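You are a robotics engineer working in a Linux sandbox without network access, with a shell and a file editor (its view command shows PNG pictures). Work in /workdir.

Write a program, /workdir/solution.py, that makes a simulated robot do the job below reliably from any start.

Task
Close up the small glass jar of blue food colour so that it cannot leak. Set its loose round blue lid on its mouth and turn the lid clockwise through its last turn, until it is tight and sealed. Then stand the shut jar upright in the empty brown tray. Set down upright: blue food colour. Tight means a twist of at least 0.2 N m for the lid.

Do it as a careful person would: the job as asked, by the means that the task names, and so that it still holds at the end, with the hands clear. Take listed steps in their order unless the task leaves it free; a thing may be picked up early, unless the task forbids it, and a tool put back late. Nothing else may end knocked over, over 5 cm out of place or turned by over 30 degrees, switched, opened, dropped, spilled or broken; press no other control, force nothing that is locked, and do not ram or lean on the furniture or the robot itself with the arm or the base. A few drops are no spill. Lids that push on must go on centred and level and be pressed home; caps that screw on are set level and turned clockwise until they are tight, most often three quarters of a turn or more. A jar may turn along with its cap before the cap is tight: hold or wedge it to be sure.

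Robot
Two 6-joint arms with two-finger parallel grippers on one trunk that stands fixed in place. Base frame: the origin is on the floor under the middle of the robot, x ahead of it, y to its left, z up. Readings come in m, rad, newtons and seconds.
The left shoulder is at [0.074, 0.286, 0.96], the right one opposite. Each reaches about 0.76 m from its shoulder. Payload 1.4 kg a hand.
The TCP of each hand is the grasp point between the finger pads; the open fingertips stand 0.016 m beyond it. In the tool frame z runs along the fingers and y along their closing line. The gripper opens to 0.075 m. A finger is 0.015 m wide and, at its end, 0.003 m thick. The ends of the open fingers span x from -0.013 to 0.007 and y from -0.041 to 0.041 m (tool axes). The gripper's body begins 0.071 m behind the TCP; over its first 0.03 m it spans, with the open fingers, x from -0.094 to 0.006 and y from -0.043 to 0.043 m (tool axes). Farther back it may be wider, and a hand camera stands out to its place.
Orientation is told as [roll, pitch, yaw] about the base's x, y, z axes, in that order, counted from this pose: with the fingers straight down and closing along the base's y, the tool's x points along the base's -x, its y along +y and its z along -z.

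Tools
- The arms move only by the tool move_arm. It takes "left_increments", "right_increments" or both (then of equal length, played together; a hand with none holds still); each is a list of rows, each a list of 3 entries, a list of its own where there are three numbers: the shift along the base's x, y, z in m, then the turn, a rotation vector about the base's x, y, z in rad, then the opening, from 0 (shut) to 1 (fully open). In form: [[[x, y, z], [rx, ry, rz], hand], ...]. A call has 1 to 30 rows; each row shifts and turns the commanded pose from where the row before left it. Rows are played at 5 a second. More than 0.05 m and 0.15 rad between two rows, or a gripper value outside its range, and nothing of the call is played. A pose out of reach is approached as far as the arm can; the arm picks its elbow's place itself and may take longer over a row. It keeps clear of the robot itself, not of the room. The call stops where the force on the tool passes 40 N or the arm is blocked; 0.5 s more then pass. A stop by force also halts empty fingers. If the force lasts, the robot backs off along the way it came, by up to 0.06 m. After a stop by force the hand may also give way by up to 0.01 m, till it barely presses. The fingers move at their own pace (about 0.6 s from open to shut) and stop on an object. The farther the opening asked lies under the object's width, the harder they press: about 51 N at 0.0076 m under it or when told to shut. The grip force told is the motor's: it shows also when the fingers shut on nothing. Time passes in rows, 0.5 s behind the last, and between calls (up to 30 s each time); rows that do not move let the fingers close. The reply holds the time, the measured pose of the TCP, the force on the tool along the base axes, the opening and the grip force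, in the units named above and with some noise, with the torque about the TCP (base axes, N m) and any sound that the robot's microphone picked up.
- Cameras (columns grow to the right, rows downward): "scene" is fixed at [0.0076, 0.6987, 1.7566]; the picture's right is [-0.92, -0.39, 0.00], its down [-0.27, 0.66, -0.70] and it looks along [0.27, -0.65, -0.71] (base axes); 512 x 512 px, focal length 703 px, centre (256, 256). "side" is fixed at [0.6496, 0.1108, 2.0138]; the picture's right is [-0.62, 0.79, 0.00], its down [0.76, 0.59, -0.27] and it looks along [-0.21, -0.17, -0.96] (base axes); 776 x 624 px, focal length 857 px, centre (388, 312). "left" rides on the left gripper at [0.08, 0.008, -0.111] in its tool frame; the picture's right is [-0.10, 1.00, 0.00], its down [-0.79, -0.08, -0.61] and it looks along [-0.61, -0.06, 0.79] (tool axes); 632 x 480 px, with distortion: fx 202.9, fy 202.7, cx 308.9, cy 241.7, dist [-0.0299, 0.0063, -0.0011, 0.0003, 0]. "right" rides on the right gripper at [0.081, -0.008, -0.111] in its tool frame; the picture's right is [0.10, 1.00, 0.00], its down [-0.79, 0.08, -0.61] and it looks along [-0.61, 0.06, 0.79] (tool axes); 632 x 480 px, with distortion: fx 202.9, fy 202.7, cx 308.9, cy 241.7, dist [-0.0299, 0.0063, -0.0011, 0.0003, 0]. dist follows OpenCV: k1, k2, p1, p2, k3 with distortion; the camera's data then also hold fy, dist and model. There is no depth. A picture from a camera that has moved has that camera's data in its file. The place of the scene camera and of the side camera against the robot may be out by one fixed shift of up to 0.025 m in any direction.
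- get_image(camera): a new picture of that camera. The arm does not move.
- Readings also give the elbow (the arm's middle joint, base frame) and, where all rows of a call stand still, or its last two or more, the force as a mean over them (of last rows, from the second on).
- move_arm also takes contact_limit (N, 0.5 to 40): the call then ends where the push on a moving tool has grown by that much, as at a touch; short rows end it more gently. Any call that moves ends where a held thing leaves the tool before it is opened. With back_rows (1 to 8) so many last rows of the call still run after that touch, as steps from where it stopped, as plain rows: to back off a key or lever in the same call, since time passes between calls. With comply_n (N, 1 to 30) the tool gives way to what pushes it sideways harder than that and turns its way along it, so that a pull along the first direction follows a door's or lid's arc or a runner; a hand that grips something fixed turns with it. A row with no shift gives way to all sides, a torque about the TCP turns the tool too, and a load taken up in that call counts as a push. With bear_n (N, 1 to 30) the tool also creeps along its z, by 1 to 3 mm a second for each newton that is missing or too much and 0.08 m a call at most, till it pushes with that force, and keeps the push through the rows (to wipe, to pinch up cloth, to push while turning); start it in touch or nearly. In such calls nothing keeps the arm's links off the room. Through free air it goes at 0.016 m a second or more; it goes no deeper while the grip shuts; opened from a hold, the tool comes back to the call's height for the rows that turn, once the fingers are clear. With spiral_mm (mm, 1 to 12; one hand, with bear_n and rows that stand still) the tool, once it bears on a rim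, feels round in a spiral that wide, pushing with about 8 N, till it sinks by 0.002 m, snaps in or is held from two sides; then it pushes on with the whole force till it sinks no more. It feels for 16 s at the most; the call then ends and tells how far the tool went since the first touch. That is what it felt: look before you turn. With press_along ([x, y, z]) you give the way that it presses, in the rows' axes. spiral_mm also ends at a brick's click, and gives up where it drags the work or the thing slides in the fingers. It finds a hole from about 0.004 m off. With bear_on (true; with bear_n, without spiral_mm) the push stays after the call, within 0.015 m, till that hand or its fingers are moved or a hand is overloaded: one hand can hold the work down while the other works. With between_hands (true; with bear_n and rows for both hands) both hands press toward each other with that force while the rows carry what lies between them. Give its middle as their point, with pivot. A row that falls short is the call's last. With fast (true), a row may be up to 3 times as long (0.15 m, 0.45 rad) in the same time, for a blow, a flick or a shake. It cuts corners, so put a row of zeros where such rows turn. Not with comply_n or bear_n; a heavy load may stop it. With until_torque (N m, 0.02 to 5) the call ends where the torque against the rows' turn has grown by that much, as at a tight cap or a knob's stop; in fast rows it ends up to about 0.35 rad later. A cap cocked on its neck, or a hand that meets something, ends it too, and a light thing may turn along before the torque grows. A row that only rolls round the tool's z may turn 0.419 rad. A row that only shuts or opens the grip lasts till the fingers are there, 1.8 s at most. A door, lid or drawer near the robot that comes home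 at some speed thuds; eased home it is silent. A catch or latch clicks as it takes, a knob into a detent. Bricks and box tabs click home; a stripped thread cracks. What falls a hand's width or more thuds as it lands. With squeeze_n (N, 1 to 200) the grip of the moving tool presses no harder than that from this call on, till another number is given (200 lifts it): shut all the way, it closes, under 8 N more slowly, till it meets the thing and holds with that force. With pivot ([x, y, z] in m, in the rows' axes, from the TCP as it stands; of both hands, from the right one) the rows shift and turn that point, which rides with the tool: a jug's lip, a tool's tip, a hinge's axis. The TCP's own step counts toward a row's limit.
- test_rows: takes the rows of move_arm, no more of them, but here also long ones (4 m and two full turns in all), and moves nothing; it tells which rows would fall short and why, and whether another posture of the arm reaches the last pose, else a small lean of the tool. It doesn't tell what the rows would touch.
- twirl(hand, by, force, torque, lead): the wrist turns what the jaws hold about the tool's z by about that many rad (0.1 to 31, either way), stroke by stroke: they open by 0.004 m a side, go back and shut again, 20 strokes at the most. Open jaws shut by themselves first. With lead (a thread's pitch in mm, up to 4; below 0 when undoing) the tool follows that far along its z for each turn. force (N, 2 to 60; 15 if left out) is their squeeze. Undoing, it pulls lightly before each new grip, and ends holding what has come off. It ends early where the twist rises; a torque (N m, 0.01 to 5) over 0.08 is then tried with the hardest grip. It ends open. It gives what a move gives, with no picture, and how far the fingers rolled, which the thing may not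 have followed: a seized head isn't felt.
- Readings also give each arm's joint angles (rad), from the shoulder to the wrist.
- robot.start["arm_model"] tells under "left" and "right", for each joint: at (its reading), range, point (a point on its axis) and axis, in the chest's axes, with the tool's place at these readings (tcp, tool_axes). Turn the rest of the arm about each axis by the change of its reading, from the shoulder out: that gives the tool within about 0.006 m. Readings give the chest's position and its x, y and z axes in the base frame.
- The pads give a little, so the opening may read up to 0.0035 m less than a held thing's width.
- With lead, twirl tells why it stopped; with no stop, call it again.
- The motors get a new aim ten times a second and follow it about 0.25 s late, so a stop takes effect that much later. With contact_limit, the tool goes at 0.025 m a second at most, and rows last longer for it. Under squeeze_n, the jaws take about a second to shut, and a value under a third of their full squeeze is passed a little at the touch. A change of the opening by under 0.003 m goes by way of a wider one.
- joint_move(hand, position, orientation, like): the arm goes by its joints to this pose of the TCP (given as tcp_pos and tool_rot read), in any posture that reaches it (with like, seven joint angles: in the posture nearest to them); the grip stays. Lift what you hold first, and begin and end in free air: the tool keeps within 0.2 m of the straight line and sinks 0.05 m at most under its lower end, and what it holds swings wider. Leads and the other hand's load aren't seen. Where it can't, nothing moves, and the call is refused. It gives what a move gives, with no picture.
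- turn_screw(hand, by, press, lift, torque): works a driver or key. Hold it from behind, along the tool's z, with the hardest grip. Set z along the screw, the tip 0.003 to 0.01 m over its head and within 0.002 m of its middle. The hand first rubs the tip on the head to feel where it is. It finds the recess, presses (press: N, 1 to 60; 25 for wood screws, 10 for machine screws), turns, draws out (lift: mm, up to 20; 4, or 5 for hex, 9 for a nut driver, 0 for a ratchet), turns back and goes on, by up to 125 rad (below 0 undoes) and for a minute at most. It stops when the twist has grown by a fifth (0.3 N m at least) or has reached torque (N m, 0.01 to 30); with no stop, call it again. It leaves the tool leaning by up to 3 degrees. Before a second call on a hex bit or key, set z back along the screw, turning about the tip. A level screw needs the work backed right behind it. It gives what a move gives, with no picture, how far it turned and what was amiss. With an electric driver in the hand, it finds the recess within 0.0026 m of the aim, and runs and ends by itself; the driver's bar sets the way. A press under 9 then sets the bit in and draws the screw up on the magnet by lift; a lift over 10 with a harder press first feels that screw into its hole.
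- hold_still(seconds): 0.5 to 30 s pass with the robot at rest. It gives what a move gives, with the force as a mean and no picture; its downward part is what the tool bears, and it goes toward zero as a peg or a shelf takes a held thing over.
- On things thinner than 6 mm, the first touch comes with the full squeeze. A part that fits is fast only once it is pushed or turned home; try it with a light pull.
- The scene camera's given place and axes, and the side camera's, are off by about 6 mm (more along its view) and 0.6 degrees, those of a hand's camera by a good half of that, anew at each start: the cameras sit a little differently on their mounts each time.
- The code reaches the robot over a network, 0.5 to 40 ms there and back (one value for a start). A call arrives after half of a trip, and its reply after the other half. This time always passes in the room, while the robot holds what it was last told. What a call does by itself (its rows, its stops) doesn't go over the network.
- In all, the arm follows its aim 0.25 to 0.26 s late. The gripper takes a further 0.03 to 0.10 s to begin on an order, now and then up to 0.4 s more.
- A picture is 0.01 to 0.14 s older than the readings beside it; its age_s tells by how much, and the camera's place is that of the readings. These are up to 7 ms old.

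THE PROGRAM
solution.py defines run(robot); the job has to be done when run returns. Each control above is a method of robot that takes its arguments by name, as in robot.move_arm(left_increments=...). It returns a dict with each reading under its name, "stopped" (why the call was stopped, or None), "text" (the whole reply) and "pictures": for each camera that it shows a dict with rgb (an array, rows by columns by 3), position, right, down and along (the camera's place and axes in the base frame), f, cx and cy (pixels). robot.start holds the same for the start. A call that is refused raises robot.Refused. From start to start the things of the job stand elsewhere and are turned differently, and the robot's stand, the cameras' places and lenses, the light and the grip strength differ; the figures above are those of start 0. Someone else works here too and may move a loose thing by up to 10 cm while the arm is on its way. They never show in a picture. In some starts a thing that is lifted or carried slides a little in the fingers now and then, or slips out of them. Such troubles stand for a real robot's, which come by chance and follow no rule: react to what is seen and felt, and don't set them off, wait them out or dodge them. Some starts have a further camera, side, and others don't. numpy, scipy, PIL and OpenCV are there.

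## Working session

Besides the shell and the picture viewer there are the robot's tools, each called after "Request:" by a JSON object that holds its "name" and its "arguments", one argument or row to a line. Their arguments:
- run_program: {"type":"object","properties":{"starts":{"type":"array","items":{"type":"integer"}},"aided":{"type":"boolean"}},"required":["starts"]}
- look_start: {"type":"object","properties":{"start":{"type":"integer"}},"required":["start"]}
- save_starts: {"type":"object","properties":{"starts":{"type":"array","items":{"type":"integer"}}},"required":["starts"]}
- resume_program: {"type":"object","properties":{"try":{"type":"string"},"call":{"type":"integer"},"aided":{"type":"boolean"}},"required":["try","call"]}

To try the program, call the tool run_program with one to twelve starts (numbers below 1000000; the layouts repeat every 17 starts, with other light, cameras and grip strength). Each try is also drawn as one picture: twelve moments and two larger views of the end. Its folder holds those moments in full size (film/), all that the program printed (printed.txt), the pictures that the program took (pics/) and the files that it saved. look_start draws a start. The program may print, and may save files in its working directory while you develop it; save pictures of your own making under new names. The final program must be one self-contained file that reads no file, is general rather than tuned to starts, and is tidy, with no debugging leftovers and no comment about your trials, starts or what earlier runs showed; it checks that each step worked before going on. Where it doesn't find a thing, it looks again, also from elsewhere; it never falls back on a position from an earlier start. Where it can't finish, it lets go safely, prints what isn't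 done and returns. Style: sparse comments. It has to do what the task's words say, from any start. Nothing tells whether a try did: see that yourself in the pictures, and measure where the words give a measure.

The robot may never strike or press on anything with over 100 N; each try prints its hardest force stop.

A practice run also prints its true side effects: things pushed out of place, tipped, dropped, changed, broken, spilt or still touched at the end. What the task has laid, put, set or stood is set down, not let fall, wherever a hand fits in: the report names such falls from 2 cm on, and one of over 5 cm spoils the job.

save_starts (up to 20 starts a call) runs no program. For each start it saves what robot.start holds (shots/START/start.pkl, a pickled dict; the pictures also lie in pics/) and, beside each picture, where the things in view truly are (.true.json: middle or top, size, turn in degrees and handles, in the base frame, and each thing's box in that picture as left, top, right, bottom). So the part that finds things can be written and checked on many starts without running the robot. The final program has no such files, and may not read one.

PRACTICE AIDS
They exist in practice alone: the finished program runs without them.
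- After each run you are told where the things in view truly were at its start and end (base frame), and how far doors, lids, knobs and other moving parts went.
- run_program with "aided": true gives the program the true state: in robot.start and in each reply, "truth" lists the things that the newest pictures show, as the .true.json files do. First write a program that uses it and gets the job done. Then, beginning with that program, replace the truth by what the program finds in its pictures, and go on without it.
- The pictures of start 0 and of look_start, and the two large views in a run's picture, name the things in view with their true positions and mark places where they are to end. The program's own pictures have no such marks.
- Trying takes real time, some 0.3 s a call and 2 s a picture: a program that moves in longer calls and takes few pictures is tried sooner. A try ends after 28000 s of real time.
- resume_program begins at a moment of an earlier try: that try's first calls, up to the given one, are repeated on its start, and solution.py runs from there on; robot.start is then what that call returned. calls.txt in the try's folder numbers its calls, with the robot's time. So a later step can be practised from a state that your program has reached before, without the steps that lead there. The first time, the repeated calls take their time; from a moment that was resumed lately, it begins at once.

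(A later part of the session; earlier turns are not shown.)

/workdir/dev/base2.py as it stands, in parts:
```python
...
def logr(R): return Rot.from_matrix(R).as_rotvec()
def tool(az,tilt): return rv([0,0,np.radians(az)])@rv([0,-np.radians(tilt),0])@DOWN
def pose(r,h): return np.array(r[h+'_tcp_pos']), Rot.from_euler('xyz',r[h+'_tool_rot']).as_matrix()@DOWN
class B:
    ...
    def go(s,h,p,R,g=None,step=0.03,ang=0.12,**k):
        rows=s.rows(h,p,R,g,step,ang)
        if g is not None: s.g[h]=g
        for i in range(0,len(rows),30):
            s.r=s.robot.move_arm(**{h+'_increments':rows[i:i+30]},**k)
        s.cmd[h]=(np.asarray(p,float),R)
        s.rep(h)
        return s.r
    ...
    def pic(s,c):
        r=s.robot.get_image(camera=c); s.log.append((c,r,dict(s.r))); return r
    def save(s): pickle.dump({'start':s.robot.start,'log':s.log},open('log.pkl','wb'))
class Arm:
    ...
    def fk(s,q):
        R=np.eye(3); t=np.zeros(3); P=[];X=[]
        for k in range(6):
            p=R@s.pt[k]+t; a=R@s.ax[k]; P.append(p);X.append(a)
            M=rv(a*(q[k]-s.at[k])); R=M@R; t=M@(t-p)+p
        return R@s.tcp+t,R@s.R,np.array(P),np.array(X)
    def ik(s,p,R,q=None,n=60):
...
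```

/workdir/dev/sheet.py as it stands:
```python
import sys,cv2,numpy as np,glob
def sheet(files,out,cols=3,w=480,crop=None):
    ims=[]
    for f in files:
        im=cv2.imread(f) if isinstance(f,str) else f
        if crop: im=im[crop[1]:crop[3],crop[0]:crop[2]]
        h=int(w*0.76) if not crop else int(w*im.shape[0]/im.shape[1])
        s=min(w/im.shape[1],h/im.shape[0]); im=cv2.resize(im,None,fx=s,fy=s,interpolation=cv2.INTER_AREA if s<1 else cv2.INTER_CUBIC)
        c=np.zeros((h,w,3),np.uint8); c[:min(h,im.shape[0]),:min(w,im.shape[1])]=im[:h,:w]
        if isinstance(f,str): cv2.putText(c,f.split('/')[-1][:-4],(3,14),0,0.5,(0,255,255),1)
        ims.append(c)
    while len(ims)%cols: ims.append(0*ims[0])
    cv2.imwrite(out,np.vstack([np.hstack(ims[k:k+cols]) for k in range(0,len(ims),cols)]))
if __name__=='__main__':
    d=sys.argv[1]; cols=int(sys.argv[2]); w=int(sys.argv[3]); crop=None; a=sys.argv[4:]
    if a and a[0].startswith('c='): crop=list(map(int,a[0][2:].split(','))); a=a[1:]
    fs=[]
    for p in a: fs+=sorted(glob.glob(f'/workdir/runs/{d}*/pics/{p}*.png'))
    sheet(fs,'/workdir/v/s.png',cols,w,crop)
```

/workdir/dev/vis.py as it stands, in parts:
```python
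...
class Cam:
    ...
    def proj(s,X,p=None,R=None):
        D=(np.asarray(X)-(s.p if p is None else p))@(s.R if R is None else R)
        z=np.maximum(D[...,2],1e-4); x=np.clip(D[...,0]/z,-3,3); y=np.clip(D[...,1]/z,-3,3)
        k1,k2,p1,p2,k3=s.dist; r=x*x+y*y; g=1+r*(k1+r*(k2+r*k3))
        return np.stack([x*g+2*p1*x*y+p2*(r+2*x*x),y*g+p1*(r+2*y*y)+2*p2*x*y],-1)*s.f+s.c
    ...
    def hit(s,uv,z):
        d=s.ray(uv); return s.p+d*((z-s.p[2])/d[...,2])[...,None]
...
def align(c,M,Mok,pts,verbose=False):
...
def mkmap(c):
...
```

```bash
cd /workdir; cat runs/004*/printed.txt | sed 's/q-read \[\]//' | cut -c1-130
```

```text
a pos [-3.5  1.   1.5] cmd-q [-0.31  0.48 -0.34 -0.42 -0.24 -0.18]  F [-5.8, -1.1, -0.9]
hold pos [-3.5  0.9  1.5] cmd-q [-0.32  0.49 -0.36 -0.41 -0.31 -0.27]  F [-4.8, -2.0, -0.3]
2   2 pos [-1.8  2.3  5. ] cmd-q [-0.38  0.42 -0.07 -0.16 -0.34 -0.33]  F [3.3, 1.4, 1.6]
2   4 pos [-1.   2.3  5.8] cmd-q [-0.34  0.31 -0.22  0.2  -0.32 -0.3 ]  F [-5.0, -1.8, -1.6]
2   6 pos [-0.6  2.3  7.2] cmd-q [-0.31  0.31 -0.4   0.5  -0.27 -0.23]  F [-8.1, -3.1, -3.0]
2   8 pos [0.  2.3 9.9] cmd-q [-0.29  0.29 -0.26  0.49 -0.29 -0.26]  F [-5.1, -1.6, -1.1]
2   6 pos [0.  2.4 9.9] cmd-q [-0.3   0.32  0.14  0.06 -0.3  -0.26]  F [-1.3, -0.7, -0.1]
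2   4 pos [0.1 2.4 9.8] cmd-q [-0.3   0.34  0.55 -0.35 -0.29 -0.26]  F [0.7, 1.2, 1.9]
2   2 pos [0.  2.4 8. ] cmd-q [-0.3   0.37  0.54 -0.38 -0.3  -0.26]  F [1.5, 1.3, 2.9]
2   0 pos [0.1 2.2 6.5] cmd-q [-0.26  0.44  0.51 -0.37 -0.21 -0.23]  F [-0.6, 0.5, 1.6]
2  -2 pos [-0.2  2.1  4.3] cmd-q [-0.28  0.47  0.44 -0.38 -0.28 -0.25]  F [0.5, 1.1, 1.3]
2  -4 pos [-0.3  1.8  2.5] cmd-q [-0.25  0.54  0.37 -0.39 -0.27 -0.22]  F [2.0, 1.3, 1.1]
2  -6 pos [-0.6  1.5 -0.2] cmd-q [-0.23  0.63  0.07 -0.17 -0.25 -0.21]  F [0.3, 0.6, 1.2]
2  -8 pos [-0.2  1.9 -0.5] cmd-q [-0.26  0.6   0.48 -0.49 -0.27 -0.23]  F [-0.2, 0.2, 1.2]
2 -10 pos [ 0.1  1.9 -1.6] cmd-q [-0.24  0.77  0.31 -0.27 -0.26 -0.22]  F [0.3, 0.3, 2.3]
2 -12 pos [ 0.2  2.  -4.3] cmd-q [-0.25  0.62  0.44 -0.36 -0.26 -0.22]  F [0.2, 0.7, 1.5]
2 -10 pos [ 0.2  1.9 -4.2] cmd-q [-0.24  0.57  0.09  0.03 -0.26 -0.21]  F [-1.0, -0.8, 0.1]
2  -8 pos [ 0.3  1.9 -4.1] cmd-q [-0.23  0.49 -0.2   0.41 -0.25 -0.21]  F [-3.7, -0.4, 0.0]
2  -6 pos [-0.3  1.6 -4.4] cmd-q [-0.23  0.42 -0.55  0.64 -0.25 -0.21]  F [-5.6, -1.2, -1.5]
2  -4 pos [-1.5  1.  -4.7] cmd-q [-0.23  0.38 -0.85  0.65 -0.25 -0.2 ]  F [-5.0, -1.2, -1.5]
2  -2 pos [ 0.   1.7 -0.8] cmd-q [-0.23  0.34 -0.49  0.68 -0.29 -0.25]  F [-4.2, -2.2, -1.4]
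2   0 pos [-0.4  1.1 -0.2] cmd-q [-0.19  0.19 -0.45  0.5  -0.26 -0.22]  F [-8.6, -2.7, -2.4]
1   2 pos [-0.4  1.9  1.3] cmd-q [-0.03  0.41 -0.49  0.38 -0.08 -0.04]  F [-5.7, -2.3, -1.1]
1   4 pos [0.  3.9 2.7] cmd-q [-0.01  0.62 -0.64  0.59 -0.06  0.06]  F [-5.9, -3.1, -0.8]
1   6 pos [0.9 4.8 3.9] cmd-q [ 0.15  0.66 -0.49  0.52  0.03  0.2 ]  F [-7.1, -2.6, 0.0]
1   8 pos [0.6 6.5 3.7] cmd-q [ 0.18  0.65 -0.47  0.4   0.11  0.32]  F [-9.3, -5.1, -3.3]
1   6 pos [0.8 6.1 3.8] cmd-q [ 0.    0.44 -0.1   0.24 -0.05  0.08]  F [-5.6, -2.7, -1.3]
1   4 pos [1.1 5.4 4.1] cmd-q [-0.12  0.35  0.07  0.27 -0.13 -0.03]  F [1.1, 0.6, 0.6]
1   2 pos [1.7 4.  4. ] cmd-q [-0.17  0.04  0.61 -0.06 -0.22 -0.16]  F [1.3, -0.1, 0.8]
1   0 pos [1.3 3.2 2.9] cmd-q [-0.29 -0.08  0.57  0.03 -0.21 -0.3 ]  F [2.8, 1.9, 1.0]
1  -2 pos [0.3 0.5 0.3] cmd-q [-0.31 -0.31  0.58 -0.25 -0.33 -0.31]  F [3.3, 2.1, 1.4]
1  -4 pos [-0.5 -2.1 -2.2] cmd-q [-0.32 -0.5   0.48 -0.36 -0.46 -0.32]  F [3.6, 2.4, 0.9]
1  -6 pos [-0.1 -3.6 -2.9] cmd-q [-0.36 -0.66  0.59 -0.3  -0.48 -0.35]  F [4.2, 1.8, 1.6]
1  -8 pos [-0.9 -6.4 -5.5] cmd-q [-0.29 -0.84  0.45 -0.39 -0.4  -0.3 ]  F [5.8, 3.6, 0.9]
1 -10 pos [-1.  -8.4 -6.8] cmd-q [-0.31 -0.97  0.4  -0.33 -0.44 -0.35]  F [5.4, 1.7, 0.1]
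1 -12 pos [ -0.8 -10.5  -7.4] cmd-q [-0.3  -1.12  0.56 -0.44 -0.47 -0.39]  F [6.0, 3.3, 1.1]
1 -10 pos [ -1.  -10.1  -7.6] cmd-q [-0.12 -0.93  0.2  -0.28 -0.34 -0.2 ]  F [-0.7, 0.9, -0.9]
1  -8 pos [-1.5 -9.  -7.6] cmd-q [-0.05 -0.68 -0.24 -0.04 -0.29 -0.04]  F [1.6, 0.4, -0.8]
1  -6 pos [-1.6 -8.2 -7.2] cmd-q [ 0.1  -0.47 -0.5   0.07 -0.15  0.08]  F [-1.8, -1.5, -1.8]
1  -4 pos [-0.1 -6.5 -4.3] cmd-q [ 0.2  -0.22 -0.47  0.29 -0.07  0.25]  F [-2.2, -2.8, -2.1]
1  -2 pos [ 0.6 -4.1 -2. ] cmd-q [ 0.2  -0.08 -0.28  0.25  0.01  0.34]  F [-4.0, -2.9, -2.8]
1   0 pos [ 0.4 -1.8 -0.2] cmd-q [ 0.2   0.2  -0.42  0.34  0.13  0.34]  F [3.4, 0.4, 0.0]
big1 pos [-27.2   9.6  -2.6] cmd-q [ 0.17 -0.87  0.11  0.62  0.32  0.26]  F [5.5, 2.1, -0.7]
back pos [-2.2  1.2  3.6] cmd-q [-0.32  0.48  0.03 -0.49 -0.47 -0.51]  F [-8.4, -3.2, -0.9]
big-1 pos [ 27.1 -11.4  -0.2] cmd-q [-0.31  0.4   0.04 -0.55 -0.65 -0.29]  F [3.2, 1.6, 0.6]
back pos [ 2.  -0.5 -9.1] cmd-q [ 0.19 -1.02 -0.24  0.91  0.32  0.57]  F [3.4, 0.4, -0.7]
big1 pos [-26.5   9.9  -2.3] cmd-q [ 0.2  -0.94  0.25  0.67  0.39  0.2 ]  F [8.5, 3.8, 2.0]
back pos [-2.5  0.7  3.1] cmd-q [-0.23  0.59 -0.27 -0.31 -0.31 -0.53]  F [-7.3, -3.5, -1.9]
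big-1 pos [ 26.7 -10.9  -0.7] cmd-q [-0.37  0.38 -0.01 -0.54 -0.62 -0.24]  F [-9.7, -3.1, -1.2]
back pos [ 2.9  0.7 -7.7] cmd-q [ 0.07 -1.24  0.43  0.54  0.09  0.14]  F [5.8, 1.9, 0.0]
```

```bash
cd /workdir; (cat dev/base2.py; tail -n +2 dev/vis.py; cat <<'E'
np.set_printoptions(suppress=True,precision=2,linewidth=200)
DB=np.radians([0.27,0.75,0.5,0.48,0.3,0.28])
class C(B):
    def __init__(s,robot):
        B.__init__(s,robot); s.arm={h:Arm(robot.start,h) for h in s.cmd}
        s.dR={h:np.eye(3) for h in s.cmd}; s.dp={h:np.zeros(3) for h in s.cmd}
        side=Cam(robot.get_image(camera='side')['pictures']['side']); s.T={}
        s.tr(robot.start)
        name='lid'; lid=s.T['lid']['centre']
        hsv=cv2.cvtColor(side.rgb,cv2.COLOR_RGB2HSV); m=((hsv[...,0]>98)&(hsv[...,0]<125)&(hsv[...,1]>70)).astype('u1')
        n,l,st,ce=cv2.connectedComponentsWithStats(m); uv=side.proj(lid); k=min((k for k in range(1,n) if st[k,4]>80),key=lambda k:np.linalg.norm(ce[k]-uv))
        side.p-=side.hit(ce[k],lid[2])-lid
        _,s.M,s.ok,s.pts=mkmap(side)
    def tr(s,r):
        for t in r.get('truth',[]): s.T[{'blue food colour jar':'jar'}.get(t['name'],t['name'])]=t
    def say(s,tag='',cam=None):
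        if cam: s.tr(s.pic(cam))
        else: s.tr(s.r)
        print('   ',tag,*[(n,s.T[n]['centre'],s.T[n]['yaw'],s.T[n]['tilt']) for n in('lid','jar')])
    def q(s,h): return np.array(s.r[h+'_joint angles'])[[0,1,3,4,5,6]]
    def cal(s,h):
        c=Cam(s.pic(h)['pictures'][h]); p0,R0=c.p.copy(),c.R.copy(); tcp,Rt=pose(s.r,h)
        D=Rt@s.dR[h]@Rt.T; c.R=D@R0; c.p=tcp+s.dp[h]+D@(p0-tcp)
        q=align(c,s.M,s.ok,s.pts)
        if q and q[1]>=10:
            D=c.R@R0.T; s.dp[h]=c.p+D@(tcp-p0)-tcp; s.dR[h]=Rt.T@D@Rt
        print('cal',h,q,s.dp[h]*1e3,np.degrees(logr(s.dR[h])))
        return c
    def now(s,h):
        p,R=pose(s.r,h); return p+s.dp[h],R@s.dR[h]
    def to(s,h,p,R,**k): return s.go(h,np.asarray(p)-s.dp[h],R@s.dR[h].T,**k)
    def sync(s,h): s.cmd[h]=pose(s.r,h)
    def settle(s,h,p,R,tol=0.0007,n=8):
        a=s.arm[h]; p=np.asarray(p)-s.dp[h]; R=R@s.dR[h].T; rep=s.rep; s.rep=lambda h:None
        for i in range(n):
            pm,Rm=pose(s.r,h)
            if np.linalg.norm(pm-p)<tol and np.linalg.norm(logr(Rm@R.T))<0.008: break
            qm,_=a.ik(pm,Rm,s.q(h)); qt,_=a.ik(p,R,qm); qc,_=a.ik(*s.cmd[h],qm)
            e=qt-qm; sg=np.sign(e); lag=qc-qm
            new=np.where(np.abs(e)>np.radians(0.035),qt+sg*np.maximum(sg*lag,0.6*DB),qm+0.8*lag)
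            s.go(h,*a.fk(new)[:2])
        s.rep=rep; print('settle',h,i,(pose(s.r,h)[0]-p)*1e3)
E
) > dev/base3.py; cat dev/base3.py > solution.py; cat >> solution.py <<'E'
def run(robot):
    b=C(robot); h='right'; b.say()
    lid=np.array(b.T['lid']['centre']); jar=np.array(b.T['jar']['centre'])
    R=tool(18,30)
    b.to(h,lid+[-0.03,0,0.15],R); b.cal(h)
    b.to(h,lid+[0,0,0.06],R); b.cal(h)
    b.to(h,lid+[0,0,0.025],R); b.settle(h,lid+[0,0,0.025],R); b.cal(h)
    G=lid+[0,0,0.009]
    b.settle(h,G,R); b.cal(h)
    b.go(h,*b.cmd[h],g=0.0,squeeze_n=20); b.say('grip'); b.pic(h)
    off=b.now(h)[0]-lid; print('off',off*1e3)
    b.to(h,lid+[0,0,0.13],R); b.say('lift',h)
    top=np.r_[jar[:2],0.86+0.009]
    b.to(h,top+off+[0,0,0.02],R); b.cal(h); b.settle(h,top+off+[0,0,0.012],R); b.cal(h);  b.say('over')
    b.settle(h,top+off+[0,0,0.004],R); b.say('over',h)
    for k in range(12):
        p,Rr=b.cmd[h]; b.go(h,p-[0,0,0.0025],Rr); b.say()
    b.pic(h); b.pic('scene')
    b.save()
E
cat > dev/p.sh <<'E'
cat /workdir/runs/$1*/printed.txt | cut -c1-${2:-190}
E
chmod +x dev/p.sh
```

```text
(no output)
```

Request:
{"name": "run_program", "arguments": {
  "starts": [9],
  "aided": true
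}}

```text
start 9: the program ran to its end; ended at 46 s after 59 calls; force stops 0; side effects: colour blue/cap is still touched; picture: runs/005_start9/film.png
truly, at the start (base frame, m): blue food colour jar middle [0.448, -0.031, 0.81], turned 155.0 degrees; rack tray top [0.2, 0.227, 0.763], turned 40.0 degrees; spare tray middle [0.2, 0.227, 0.768], turned 40.0 degrees; lid middle [0.552, -0.141, 0.769], turned -45.0 degrees; leaf jelly middle [0.394, 0.414, 0.773]; leaf jelly middle [0.359, 0.43, 0.773]; tall cup middle [0.563, 0.293, 0.783], turned 156.0 degrees; leaf jelly middle [0.43, 0.408, 0.773]; leaf jelly middle [0.463, 0.393, 0.773]; leaf jelly middle [0.497, 0.384, 0.773]; hair tie middle [0.599, 0.111, 0.762]; leaf jelly middle [0.404, 0.456, 0.773]; dessert fork middle [0.228, 0.465, 0.767], turned -43.0 degrees; leaf jelly middle [0.439, 0.451, 0.773]; leaf jelly middle [0.475, 0.433, 0.773]; leaf jelly middle [0.375, 0.478, 0.773]
truly, at the end (base frame, m): blue food colour jar middle [0.45, -0.029, 0.811], turned 155.0 degrees; rack tray top [0.2, 0.227, 0.763], turned 40.0 degrees; lid middle [0.456, -0.028, 0.868], turned -45.0 degrees; hair tie middle [0.599, 0.111, 0.762]; hair tie middle [0.665, 0.073, 0.762]; spare tray middle [0.2, 0.227, 0.768], turned 40.0 degrees; tall cup middle [0.563, 0.293, 0.783], turned 156.0 degrees; leaf jelly middle [0.394, 0.414, 0.773]; leaf jelly middle [0.359, 0.43, 0.773]; leaf jelly middle [0.43, 0.408, 0.773]; leaf jelly middle [0.463, 0.393, 0.773]; leaf jelly middle [0.497, 0.384, 0.773]; daisy jelly middle [0.645, 0.314, 0.772]; leaf jelly middle [0.404, 0.456, 0.773]; dessert fork middle [0.228, 0.465, 0.767], turned -43.0 degrees; cup lid middle [0.582, 0.352, 0.785], turned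 156.0 degrees
ght at [ 0.45 -0.03  0.88] err mm [-2.4  0.4 -4.5] deg [-0.2  0.7  0. ] F [4.0, 2.2, -0.1] T [-0.01, 0.07, 0.01] gap 0.0383 16.5 None
     ('lid', [0.448, -0.032, 0.871], -45.0, 1) ('jar', [0.448, -0.031, 0.81], 155.0, 0)
t38.5 right at [ 0.45 -0.03  0.88] err mm [-2.3  0.4 -3.3] deg [-0.1  0.5 -0.1] F [3.9, 2.8, -0.1] T [-0.02, 0.06, 0.01] gap 0.0383 16.1 None
     ('lid', [0.448, -0.031, 0.87], -45.0, 1) ('jar', [0.448, -0.031, 0.81], 155.0, 0)
t39.9 right at [ 0.45 -0.03  0.88] err mm [-0.6 -0.1 -1.4] deg [-0.   0.2 -0.2] F [-3.2, -2.9, -1.1] T [-0.01, -0.1, -0.02] gap 0.0383 16.1 None
     ('lid', [0.45, -0.031, 0.87], -45.0, 0) ('jar', [0.448, -0.031, 0.81], 155.0, 0)
t40.7 right at [ 0.45 -0.03  0.88] err mm [0.1 0.  0.9] deg [ 0.  -0.1 -0.2] F [0.3, 1.1, 0.3] T [0.0, -0.06, -0.06] gap 0.0383 16.5 None
     ('lid', [0.45, -0.031, 0.869], -45.0, 1) ('jar', [0.448, -0.031, 0.81], 155.0, 0)
t41.4 right at [ 0.45 -0.03  0.88] err mm [-0.5  1.4  2.9] deg [ 0.  -0.1  0. ] F [-0.2, 0.4, 2.3] T [-0.02, 0.08, -0.06] gap 0.0383 16.4 None
     ('lid', [0.45, -0.031, 0.869], -45.0, 1) ('jar', [0.448, -0.031, 0.81], 155.0, 0)
t42.2 right at [ 0.45 -0.03  0.88] err mm [0.1 0.6 5.3] deg [ 0.2 -0.1 -0.2] F [2.1, 0.8, 2.8] T [-0.11, 0.18, -0.05] gap 0.0383 15.8 None
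     ('lid', [0.451, -0.031, 0.869], -45.0, 1) ('jar', [0.448, -0.031, 0.81], 155.0, 0)
t42.9 right at [ 0.45 -0.03  0.88] err mm [0.6 1.1 7.6] deg [ 0.2 -0.4 -0.2] F [2.1, 1.3, 5.2] T [-0.05, 0.15, -0.01] gap 0.0383 16.2 None
     ('lid', [0.451, -0.03, 0.869], -45.0, 1) ('jar', [0.449, -0.031, 0.81], 155.0, 0)
t43.7 right at [ 0.46 -0.03  0.88] err mm [2.1 2.6 9.7] deg [ 0.6 -0.9 -0.1] F [2.8, 2.3, 4.4] T [-0.08, 0.13, 0.0] gap 0.0383 16.4 None
     ('lid', [0.453, -0.029, 0.869], -45.0, 3) ('jar', [0.449, -0.03, 0.81], 155.0, 1)
t44.4 right at [ 0.46 -0.03  0.88] err mm [ 3.5  3.4 12.1] deg [ 0.8 -1.2 -0.1] F [2.5, 1.5, 4.7] T [-0.05, 0.13, -0.01] gap 0.0383 16.7 None
     ('lid', [0.454, -0.029, 0.869], -45.0, 5) ('jar', [0.45, -0.03, 0.81], 155.0, 2)
t45.2 right at [ 0.46 -0.03  0.88] err mm [ 4.3  3.8 14.2] deg [ 0.9 -1.5 -0.1] F [1.2, 1.3, 5.1] T [-0.02, 0.14, 0.03] gap 0.0383 16.9 None
     ('lid', [0.455, -0.028, 0.868], -45.0, 6) ('jar', [0.45, -0.03, 0.811], 155.0, 2)
t45.9 right at [ 0.46 -0.03  0.88] err mm [ 5.3  4.2 16.1] deg [ 1.1 -1.8 -0.2] F [1.2, 0.5, 5.4] T [-0.05, 0.14, -0.02] gap 0.0383 16.2 None
     ('lid', [0.456, -0.028, 0.868], -45.0, 7) ('jar', [0.45, -0.029, 0.811], 155.0, 3)
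```

```bash
cd /workdir; dev/p.sh 005 | head -24; ls runs/005*/pics/*.png | xargs -n1 basename | tr '\n' ' '; F=$(ls runs/005*/pics/*right.png | xargs -n1 basename | tail -7 | cut -c1-3); python3 dev/sheet.py 005 4 400 c=210,110,410,330 $F
```

```text
     ('lid', [0.552, -0.141, 0.769], -45.0, 0) ('jar', [0.448, -0.031, 0.81], 155.0, 0)
t2.5 right at [ 0.52 -0.14  0.92] err mm [-4.4  0.   1.8] deg [-0.2  0.3 -0.4] F [-9.6, -2.1, -1.6] T [-0.05, 0.04, -0.09] gap 0.0749 0.0 None
cal right (31, 31, 0.32) [-3.    2.77  4.04] [ 2.91 -0.1  -2.6 ]
t4.0 right at [ 0.55 -0.14  0.83] err mm [-2.2  1.5  4.5] deg [-0.  -0.2 -0.1] F [-6.9, -1.4, 1.7] T [-0.03, 0.0, -0.07] gap 0.0749 0.1 None
cal right (23, 23, 0.41) [-3.14  2.06  2.87] [ 2.84 -0.1  -2.69]
t5.2 right at [ 0.56 -0.14  0.8 ] err mm [1.2 2.  7.8] deg [ 0.1 -0.8  0.1] F [-0.1, 1.2, 2.6] T [-0.01, 0.05, -0.06] gap 0.0749 0.1 None
settle right 7 [-1.34  1.26 -0.23]
cal right (18, 18, 0.45) [-2.45 -0.43  2.09] [ 2.86  0.01 -2.43]
settle right 7 [ 0.55 -0.83  1.09]
cal right (15, 14, 0.39) [-2.8   1.04  2.67] [ 3.07 -0.08 -2.54]
t21.3 right at [ 0.56 -0.14  0.78] err mm [ 4.3 -3.   6.2] deg [-0.7 -1.1 -0.3] F [-5.3, -1.4, 1.8] T [-0.08, -0.08, 0.03] gap 0.0383 16.1 None
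    grip ('lid', [0.552, -0.143, 0.769], -45.0, 0) ('jar', [0.448, -0.031, 0.81], 155.0, 0)
off [ 1.6  -1.06 10.57]
t22.9 right at [ 0.55 -0.14  0.89] err mm [ -3.   -0.3 -10.9] deg [-0.2  0.9 -0.1] F [-4.3, -1.3, -1.7] T [0.03, -0.13, 0.05] gap 0.0383 16.6 None
    lift ('lid', [0.547, -0.143, 0.877], -45.0, 2) ('jar', [0.448, -0.031, 0.81], 155.0, 0)
t24.5 right at [ 0.45 -0.03  0.89] err mm [-1.9  1.  -5. ] deg [-0.3  0.7  0.2] F [7.6, 3.6, 1.0] T [0.01, 0.02, 0.1] gap 0.0383 16.3 None
cal right (20, 20, 0.25) [-2.05 -0.66  1.89] [ 2.65 -0.86 -2.64]
settle right 7 [0.35 1.   1.32]
cal right (20, 19, 0.23) [-2.07 -0.56  2.32] [ 2.78 -0.76 -2.6 ]
    over ('lid', [0.449, -0.032, 0.883], -45.0, 1) ('jar', [0.448, -0.031, 0.81], 155.0, 0)
settle right 5 [ 0.33 -0.4  -0.24]
    over ('lid', [0.448, -0.032, 0.873], -45.0, 1) ('jar', [0.448, -0.031, 0.81], 155.0, 0)
t37.0 right at [ 0.45 -0.03  0.88] err mm [-2.3  0.2 -5.5] deg [-0.3  0.8 -0.1] F [3.5, 2.6, 0.2] T [0.03, 0.04, 0.02] gap 0.0383 16.5 None
     ('lid', [0.448, -0.032, 0.873], -45.0, 1) ('jar', [0.448, -0.031, 0.81], 155.0, 0)
000_left.png 000_right.png 000_scene.png 000_side.png 001_side.png 003_right.png 005_right.png 017_right.png 027_right.png 030_right.png 032_right.png 034_right.png 044_right.png 051_right.png 066_right.png 067_scene.png 
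```

View /workdir/v/s.png

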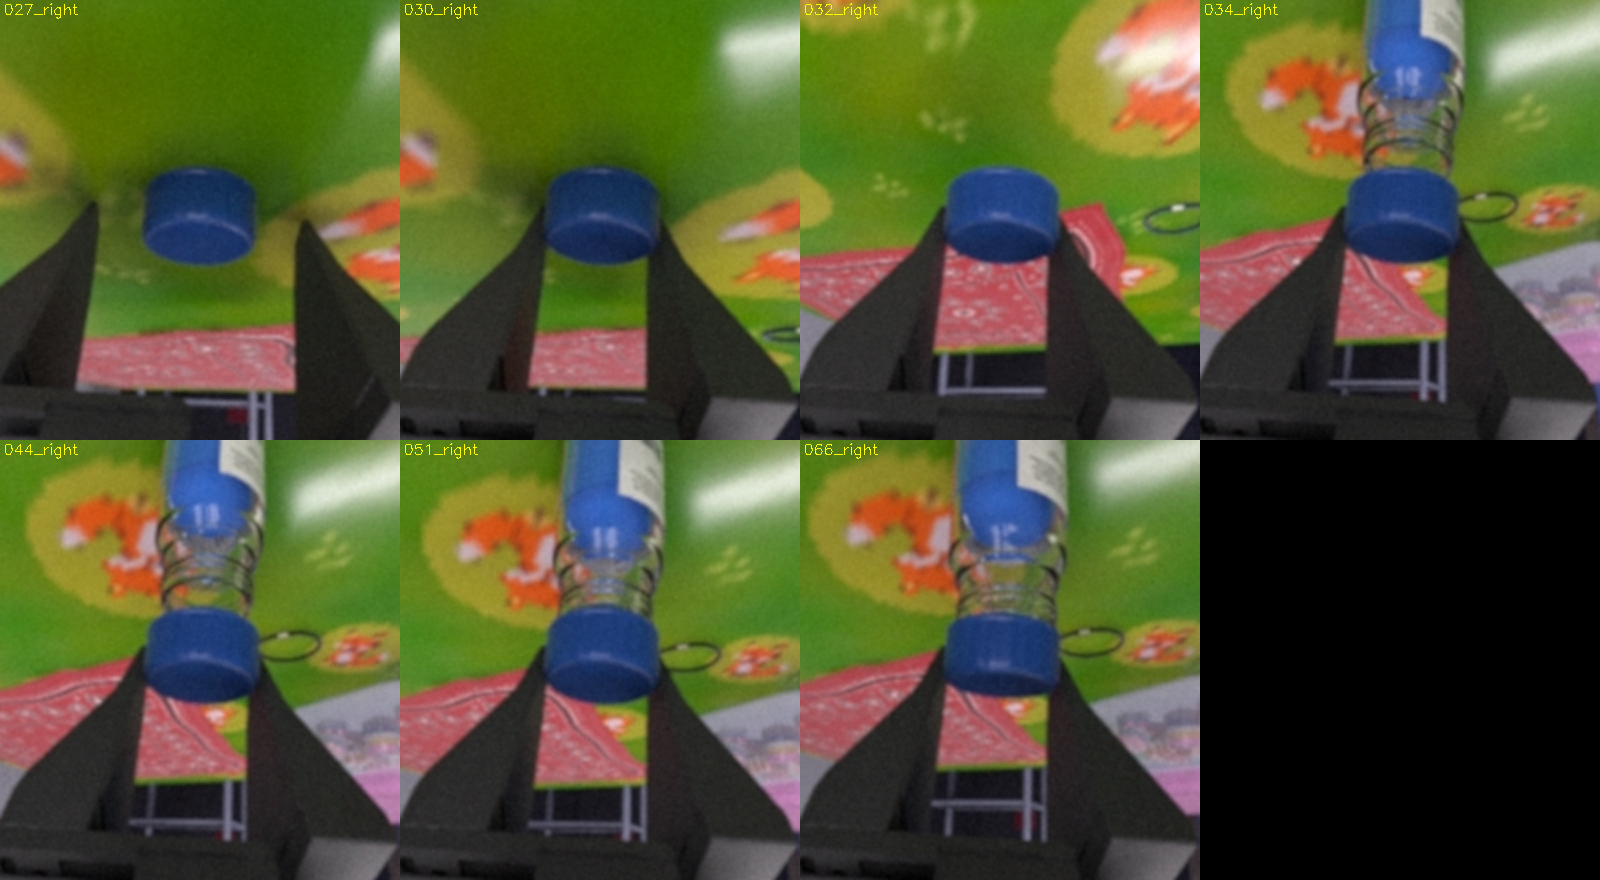

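```bash
cd /workdir; cat dev/base3.py > solution.py; cat >> solution.py <<'E'
def run(robot):
    b=B(robot); a=Arm(robot.start,'right'); h='right'; b.rep=lambda h:None
    P=np.array([0.55,-0.08,0.92]); R=tool(25,35)
    b.go(h,P,R)
    Q=lambda: np.array(b.r[h+'_joint angles'])[[0,1,3,4,5,6]]
    qc,_=a.ik(P,R,Q())
    out={}
    for j,st,n in [(3,0.06,20),(4,0.05,16),(1,0.12,18),(2,0.08,18),(0,0.05,14)]:
        p0=pose(b.r,h)[0]; _,_,Pp,X=a.fk(Q()); col=np.cross(X[j],p0-Pp[j]); rec=[];oth=[]
        for s in [1]*n+[-1]*int(n*1.5):
            qc[j]+=s*np.radians(st); b.go(h,*a.fk(qc)[:2])
            d=pose(b.r,h)[0]-p0; m=d@col/(col@col); rec.append(np.degrees(m)); oth.append(np.linalg.norm(d-m*col)*1e3)
        print('joint',j,'step',st,'mm/deg',round(np.linalg.norm(col)*17.45,1),'max off-arc',round(max(oth),2)); print(' '.join('%.2f'%x for x in rec[:n]),'|',' '.join('%.2f'%x for x in rec[n:]))
E
```

```text
(no output)
```

Request:
{"name": "run_program", "arguments": {
  "starts": [9],
  "aided": true
}}

```text
start 9: the program ran to its end; ended at 164 s after 216 calls; force stops 0; side effects: none; picture: runs/006_start9/film.png
truly, at the start (base frame, m): blue food colour jar middle [0.448, -0.031, 0.81], turned 155.0 degrees; rack tray top [0.2, 0.227, 0.763], turned 40.0 degrees; spare tray middle [0.2, 0.227, 0.768], turned 40.0 degrees; lid middle [0.552, -0.141, 0.769], turned -45.0 degrees; leaf jelly middle [0.394, 0.414, 0.773]; leaf jelly middle [0.359, 0.43, 0.773]; tall cup middle [0.563, 0.293, 0.783], turned 156.0 degrees; leaf jelly middle [0.43, 0.408, 0.773]; leaf jelly middle [0.463, 0.393, 0.773]; leaf jelly middle [0.497, 0.384, 0.773]; hair tie middle [0.599, 0.111, 0.762]; leaf jelly middle [0.404, 0.456, 0.773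]; dessert fork middle [0.228, 0.465, 0.767], turned -43.0 degrees; leaf jelly middle [0.439, 0.451, 0.773]; leaf jelly middle [0.475, 0.433, 0.773]; leaf jelly middle [0.375, 0.478, 0.773]
truly, at the end (base frame, m): blue food colour jar middle [0.448, -0.031, 0.81], turned 155.0 degrees; rack tray top [0.2, 0.227, 0.763], turned 40.0 degrees; lid middle [0.552, -0.141, 0.769], turned -45.0 degrees; hair tie crimp middle [0.583, 0.095, 0.762], turned -45.0 degrees; hair tie middle [0.665, 0.073, 0.762]; hair tie middle [0.599, 0.111, 0.762]; spare tray middle [0.2, 0.227, 0.768], turned 40.0 degrees; leaf jelly middle [0.394, 0.414, 0.773]; leaf jelly middle [0.359, 0.43, 0.773]; tall cup middle [0.563, 0.293, 0.783], turned 156.0 degrees; leaf jelly middle [0.43, 0.408, 0.773]; leaf jelly middle [0.463, 0.393, 0.773]; leaf jelly middle [0.497, 0.384, 0.773]; leaf jelly middle [0.404, 0.456, 0.773]; dessert fork middle [0.228, 0.465, 0.767], turned -43.0 degrees; leaf jelly middle [0.439, 0.451, 0.773]
joint 3 step 0.06 mm/deg 4.3 max off-arc 1.53
-0.02 -0.03 -0.03 -0.05 -0.37 -0.37 -0.37 -0.49 -0.46 -0.27 -0.13 -0.14 -0.14 -0.14 -0.14 -0.14 0.12 0.14 0.14 0.14 | 0.13 0.12 0.12 0.12 0.11 -0.05 -0.18 -0.18 -0.51 -0.47 -0.48 -0.48 -0.48 -0.48 -0.48 -0.48 -0.48 -0.63 -0.63 -0.62 -0.63 -0.67 -0.65 -0.65 -0.72 -0.85 -0.87 -0.87 -0.89 -1.55
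joint 4 step 0.05 mm/deg 2.9 max off-arc 2.42
-0.12 -0.12 -0.12 -0.15 -0.15 0.03 0.03 0.14 0.11 0.11 0.11 0.12 0.12 0.12 0.12 0.12 | 0.13 0.13 0.13 0.13 0.13 0.13 0.12 0.12 0.12 0.15 0.15 -0.01 -0.01 -0.01 -0.01 0.09 -0.05 -0.05 -0.05 -0.05 0.03 -0.09 -0.36 -0.41
joint 1 step 0.12 mm/deg 9.1 max off-arc 2.24
0.08 0.04 0.05 0.07 0.09 0.12 0.13 0.38 0.42 0.44 1.05 1.05 1.08 1.09 1.21 1.56 1.65 1.65 | 1.64 1.64 1.63 1.45 1.47 1.46 1.43 1.46 1.45 1.46 1.49 1.48 1.49 1.38 1.39 1.39 1.39 1.35 1.03 0.67 0.67 0.62 0.55 0.55 0.18 0.16 0.16
joint 2 step 0.08 mm/deg 7.5 max off-arc 3.72
-0.02 -0.13 -0.17 -0.14 -0.09 -0.10 -0.02 -0.01 -0.01 0.10 0.13 0.30 0.31 0.76 0.73 0.73 0.74 0.73 | 0.76 0.73 0.60 0.62 0.13 0.12 0.13 0.13 0.10 0.10 -0.19 -0.21 -0.43 -0.41 -0.39 -0.40 -0.40 -0.42 -0.78 -0.77 -0.77 -0.80 -0.80 -1.27 -1.28 -1.30 -1.31
joint 0 step 0.05 mm/deg 9.5 max off-arc 2.18
0.02 0.07 0.07 0.15 0.20 0.20 0.23 0.24 0.25 0.30 0.29 0.30 0.30 0.39 | 0.39 0.38 0.38 0.38 0.34 0.34 0.28 0.29 0.33 0.17 0.13 0.13 0.12 0.12 0.08 0.08 0.06 0.05 -0.01 -0.06 -0.06
```

```bash
cd /workdir; cat >> dev/base3.py <<'E'
def jgo(b,h,qc,n=1,**k):
    rep=b.rep; b.rep=lambda h:None
    r=b.go(h,*b.arm[h].fk(qc)[:2],**k); b.rep=rep; return r
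def qmeas(b,h): return b.arm[h].ik(*pose(b.r,h),b.q(h))[0]
def qcmd(b,h): return b.arm[h].ik(*b.cmd[h],b.q(h))[0]
BIAS=np.radians([-0.05,-0.2,0,0.05,-0.1,-0.05])
def jac(a,q,p):
    _,_,P,X=a.fk(q); return np.vstack([np.cross(X,p-P).T,X.T])
def aim(b,h,goal,tol=0.0005,n=15):
    # goal: reading-frame TCP position; slide along joint 2's arc to its height
    a=b.arm[h]; push=np.zeros(6)
    for i in range(n):
        q=qmeas(b,h); p=pose(b.r,h)[0]; J=jac(a,q,p)[:3]
        d=np.linalg.solve(J[:,[1,3,4]],goal-p)
        e=np.array([d[1],d[2]]); mm=e*np.linalg.norm(J[:2,[3,4]],axis=0)
        print('   aim',i,mm*1e3,'dz %.1f'%((p-goal)[2]*1e3))
        if np.linalg.norm(mm)<tol: break
        qc=q+BIAS
        for j,ej,m in zip((3,4),e,mm):
            if abs(m)>tol*0.6:
                same=np.sign(ej)==np.sign(push[j])
                push[j]=np.sign(ej)*(abs(push[j])+0.2*DB[j] if same else 0.6*DB[j])
                qc[j]+=ej+push[j]
            else: push[j]=0
        jgo(b,h,qc)
    return d[0]
E
cat dev/base3.py > solution.py; cat >> solution.py <<'E'
def run(robot):
    b=C(robot); h='right'; b.say()
    lid=np.array(b.T['lid']['centre']); jar=np.array(b.T['jar']['centre'])
    R=tool(18,30)
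    b.to(h,lid+[-0.03,0,0.15],R); b.cal(h)
    b.to(h,lid+[0,0,0.04],R); b.cal(h)
    G=lid+[0,0,0.008]
    b.settle(h,G,R,tol=0.002)
    b.go(h,*b.cmd[h],g=0.0,squeeze_n=30); b.say('grip')
    b.to(h,lid+[0,0,0.13],R); b.say('lift',h)
    top=np.r_[jar[:2],0.86+0.009]
    b.to(h,top+[0,0,0.02],R); b.cal(h); b.settle(h,top+[0,0,0.016],R,tol=0.002); b.say('over',h)
    offs=[]
    for k in range(8):
        b.go(h,b.cmd[h][0]+np.random.randn(3)*[.003,.003,0.001],b.cmd[h][1]); b.tr(b.r); offs.append(pose(b.r,h)[0]-b.T['lid']['centre'])
    off=np.mean(offs,0); print(np.array(offs).T*1e3)
    for dx,dy in [(0,0),(1,0),(-1,0),(0,1),(0,-1),(2,0),(-2,0),(0,2),(0,-2)]:
        b.tr(b.r); top=np.r_[b.T['jar']['centre'][:2],0.869]
        goal=top+off+np.array([dx,dy,0])*1e-3
        b.settle(h,goal+b.dp[h]+[0,0,0.006],R,tol=0.002,n=4)
        d=aim(b,h,goal)
        qc=qmeas(b,h)+BIAS; qc[1]+=d+0.7*DB[1]
        for k in range(4):
            jgo(b,h,qc); print('probe',dx,dy,(pose(b.r,h)[0]-off-top)*1e3,b.r[h+'_ft_force'],end=''); b.say()
            qc[1]+=np.radians(0.35)
        b.go(h,top+off+[0,0,0.018],R@b.dR[h].T)
    b.save()
E
```

```text
(no output)
```

Request:
{"name": "run_program", "arguments": {
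  "starts": [9],
  "aided": true
}}

```text
start 9: the program ran to its end; ended at 97 s after 124 calls; force stops 0; side effects: colour blue/cap is still touched; picture: runs/007_start9/film.png
truly, at the start (base frame, m): blue food colour jar middle [0.448, -0.031, 0.81], turned 155.0 degrees; rack tray top [0.2, 0.227, 0.763], turned 40.0 degrees; spare tray middle [0.2, 0.227, 0.768], turned 40.0 degrees; lid middle [0.552, -0.141, 0.769], turned -45.0 degrees; leaf jelly middle [0.394, 0.414, 0.773]; leaf jelly middle [0.359, 0.43, 0.773]; tall cup middle [0.563, 0.293, 0.783], turned 156.0 degrees; leaf jelly middle [0.43, 0.408, 0.773]; leaf jelly middle [0.463, 0.393, 0.773]; leaf jelly middle [0.497, 0.384, 0.773]; hair tie middle [0.599, 0.111, 0.762]; leaf jelly middle [0.404, 0.456, 0.773]; dessert fork middle [0.228, 0.465, 0.767], turned -43.0 degrees; leaf jelly middle [0.439, 0.451, 0.773]; leaf jelly middle [0.475, 0.433, 0.773]; leaf jelly middle [0.375, 0.478, 0.773]
truly, at the end (base frame, m): blue food colour jar middle [0.448, -0.031, 0.81], turned 155.0 degrees; rack tray top [0.2, 0.227, 0.763], turned 40.0 degrees; lid middle [0.445, -0.035, 0.874], turned -44.0 degrees; hair tie middle [0.599, 0.111, 0.762]; hair tie middle [0.665, 0.073, 0.762]; spare tray middle [0.2, 0.227, 0.768], turned 40.0 degrees; tall cup middle [0.563, 0.293, 0.783], turned 156.0 degrees; leaf jelly middle [0.394, 0.414, 0.773]; leaf jelly middle [0.359, 0.43, 0.773]; leaf jelly middle [0.43, 0.408, 0.773]; leaf jelly middle [0.463, 0.393, 0.773]; leaf jelly middle [0.497, 0.384, 0.773]; leaf jelly middle [0.404, 0.456, 0.773]; dessert fork middle [0.228, 0.465, 0.767], turned -43.0 degrees; leaf jelly middle [0.439, 0.451, 0.773]; daisy jelly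 middle [0.645, 0.314, 0.772]
aim 5 [-0.34 -1.04] dz 4.0
   aim 6 [1.56 0.81] dz 4.6
   aim 7 [-0.26  0.27] dz 3.8
probe -2 0 [-3.    1.06  0.34] [2.9, 2.2, 0.5]     ('lid', [0.446, -0.03, 0.87], -44.0, 1) ('jar', [0.448, -0.031, 0.81], 155.0, 0)
probe -2 0 [-1.9   0.56 -0.16] [-6.3, -4.9, 0.2]     ('lid', [0.446, -0.03, 0.869], -44.0, 1) ('jar', [0.448, -0.031, 0.81], 155.0, 0)
probe -2 0 [-2.1   1.06  0.04] [-0.2, -0.3, 2.8]     ('lid', [0.446, -0.03, 0.869], -44.0, 1) ('jar', [0.448, -0.031, 0.81], 155.0, 0)
probe -2 0 [-1.9   1.16 -0.36] [0.0, 0.3, 2.4]     ('lid', [0.447, -0.03, 0.869], -44.0, 1) ('jar', [0.449, -0.031, 0.81], 155.0, 0)
t80.8 right at [ 0.45 -0.03  0.88] err mm [ -3.4  -1.7 -12.8] deg [-0.7  1.2 -0.1] F [1.9, 0.0, -2.2] T [0.06, -0.05, 0.03] gap 0.038 31.3 None
settle right 2 [-0.7  -0.94  0.54]
   aim 0 [-2.34 -0.37] dz 6.5
   aim 1 [ 0.55 -0.37] dz 7.1
   aim 2 [ 0.49 -0.09] dz 7.1
probe 0 2 [0.6  2.86 3.54] [-3.1, -1.6, 1.6]     ('lid', [0.449, -0.028, 0.873], -44.0, 1) ('jar', [0.448, -0.031, 0.81], 155.0, 0)
probe 0 2 [-0.4   3.26 -0.16] [1.7, 0.7, 0.8]     ('lid', [0.448, -0.028, 0.869], -44.0, 1) ('jar', [0.448, -0.031, 0.81], 155.0, 0)
probe 0 2 [ 0.1   2.86 -0.56] [-1.6, -1.6, 1.3]     ('lid', [0.449, -0.028, 0.869], -44.0, 1) ('jar', [0.448, -0.031, 0.81], 155.0, 0)
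probe 0 2 [ 0.3   2.66 -0.66] [-3.0, -1.6, 3.3]     ('lid', [0.449, -0.028, 0.869], -44.0, 1) ('jar', [0.449, -0.031, 0.81], 155.0, 0)
t87.5 right at [ 0.45 -0.03  0.88] err mm [ -4.1  -0.8 -12.2] deg [-0.8  1.4  0.1] F [-3.5, -1.7, -2.3] T [0.01, -0.05, -0.02] gap 0.038 31.0 None
settle right 2 [-0.5  -1.04  0.34]
   aim 0 [-2.19 -0.57] dz 6.3
   aim 1 [-0.56  0.74] dz 6.8
   aim 2 [-0.15 -0.49] dz 6.8
   aim 3 [-1.12  0.08] dz 5.0
   aim 4 [-1.24 -0.08] dz 5.0
   aim 5 [1.48 1.07] dz 6.1
   aim 6 [ 0.43 -0.05] dz 6.0
probe 0 -2 [ 0.5  -1.14  3.84] [-0.7, 0.5, 1.2]     ('lid', [0.449, -0.032, 0.873], -44.0, 1) ('jar', [0.448, -0.031, 0.81], 155.0, 0)
probe 0 -2 [-0.1  -1.34  0.64] [-0.5, -0.7, 1.3]     ('lid', [0.448, -0.033, 0.87], -44.0, 1) ('jar', [0.448, -0.031, 0.81], 155.0, 0)
probe 0 -2 [ 0.   -1.54 -0.46] [-0.9, -0.5, 2.1]     ('lid', [0.448, -0.033, 0.869], -44.0, 1) ('jar', [0.448, -0.031, 0.81], 155.0, 0)
probe 0 -2 [ 0.8  -0.64 -0.46] [-2.4, -1.6, 2.5]     ('lid', [0.449, -0.032, 0.869], -44.0, 1) ('jar', [0.449, -0.031, 0.81], 155.0, 1)
t97.5 right at [ 0.45 -0.03  0.88] err mm [ -3.3  -2.9 -12.8] deg [-0.9  1.3  0.1] F [0.7, -0.4, -4.0] T [0.04, -0.01, 0.0] gap 0.038 31.3 None
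```

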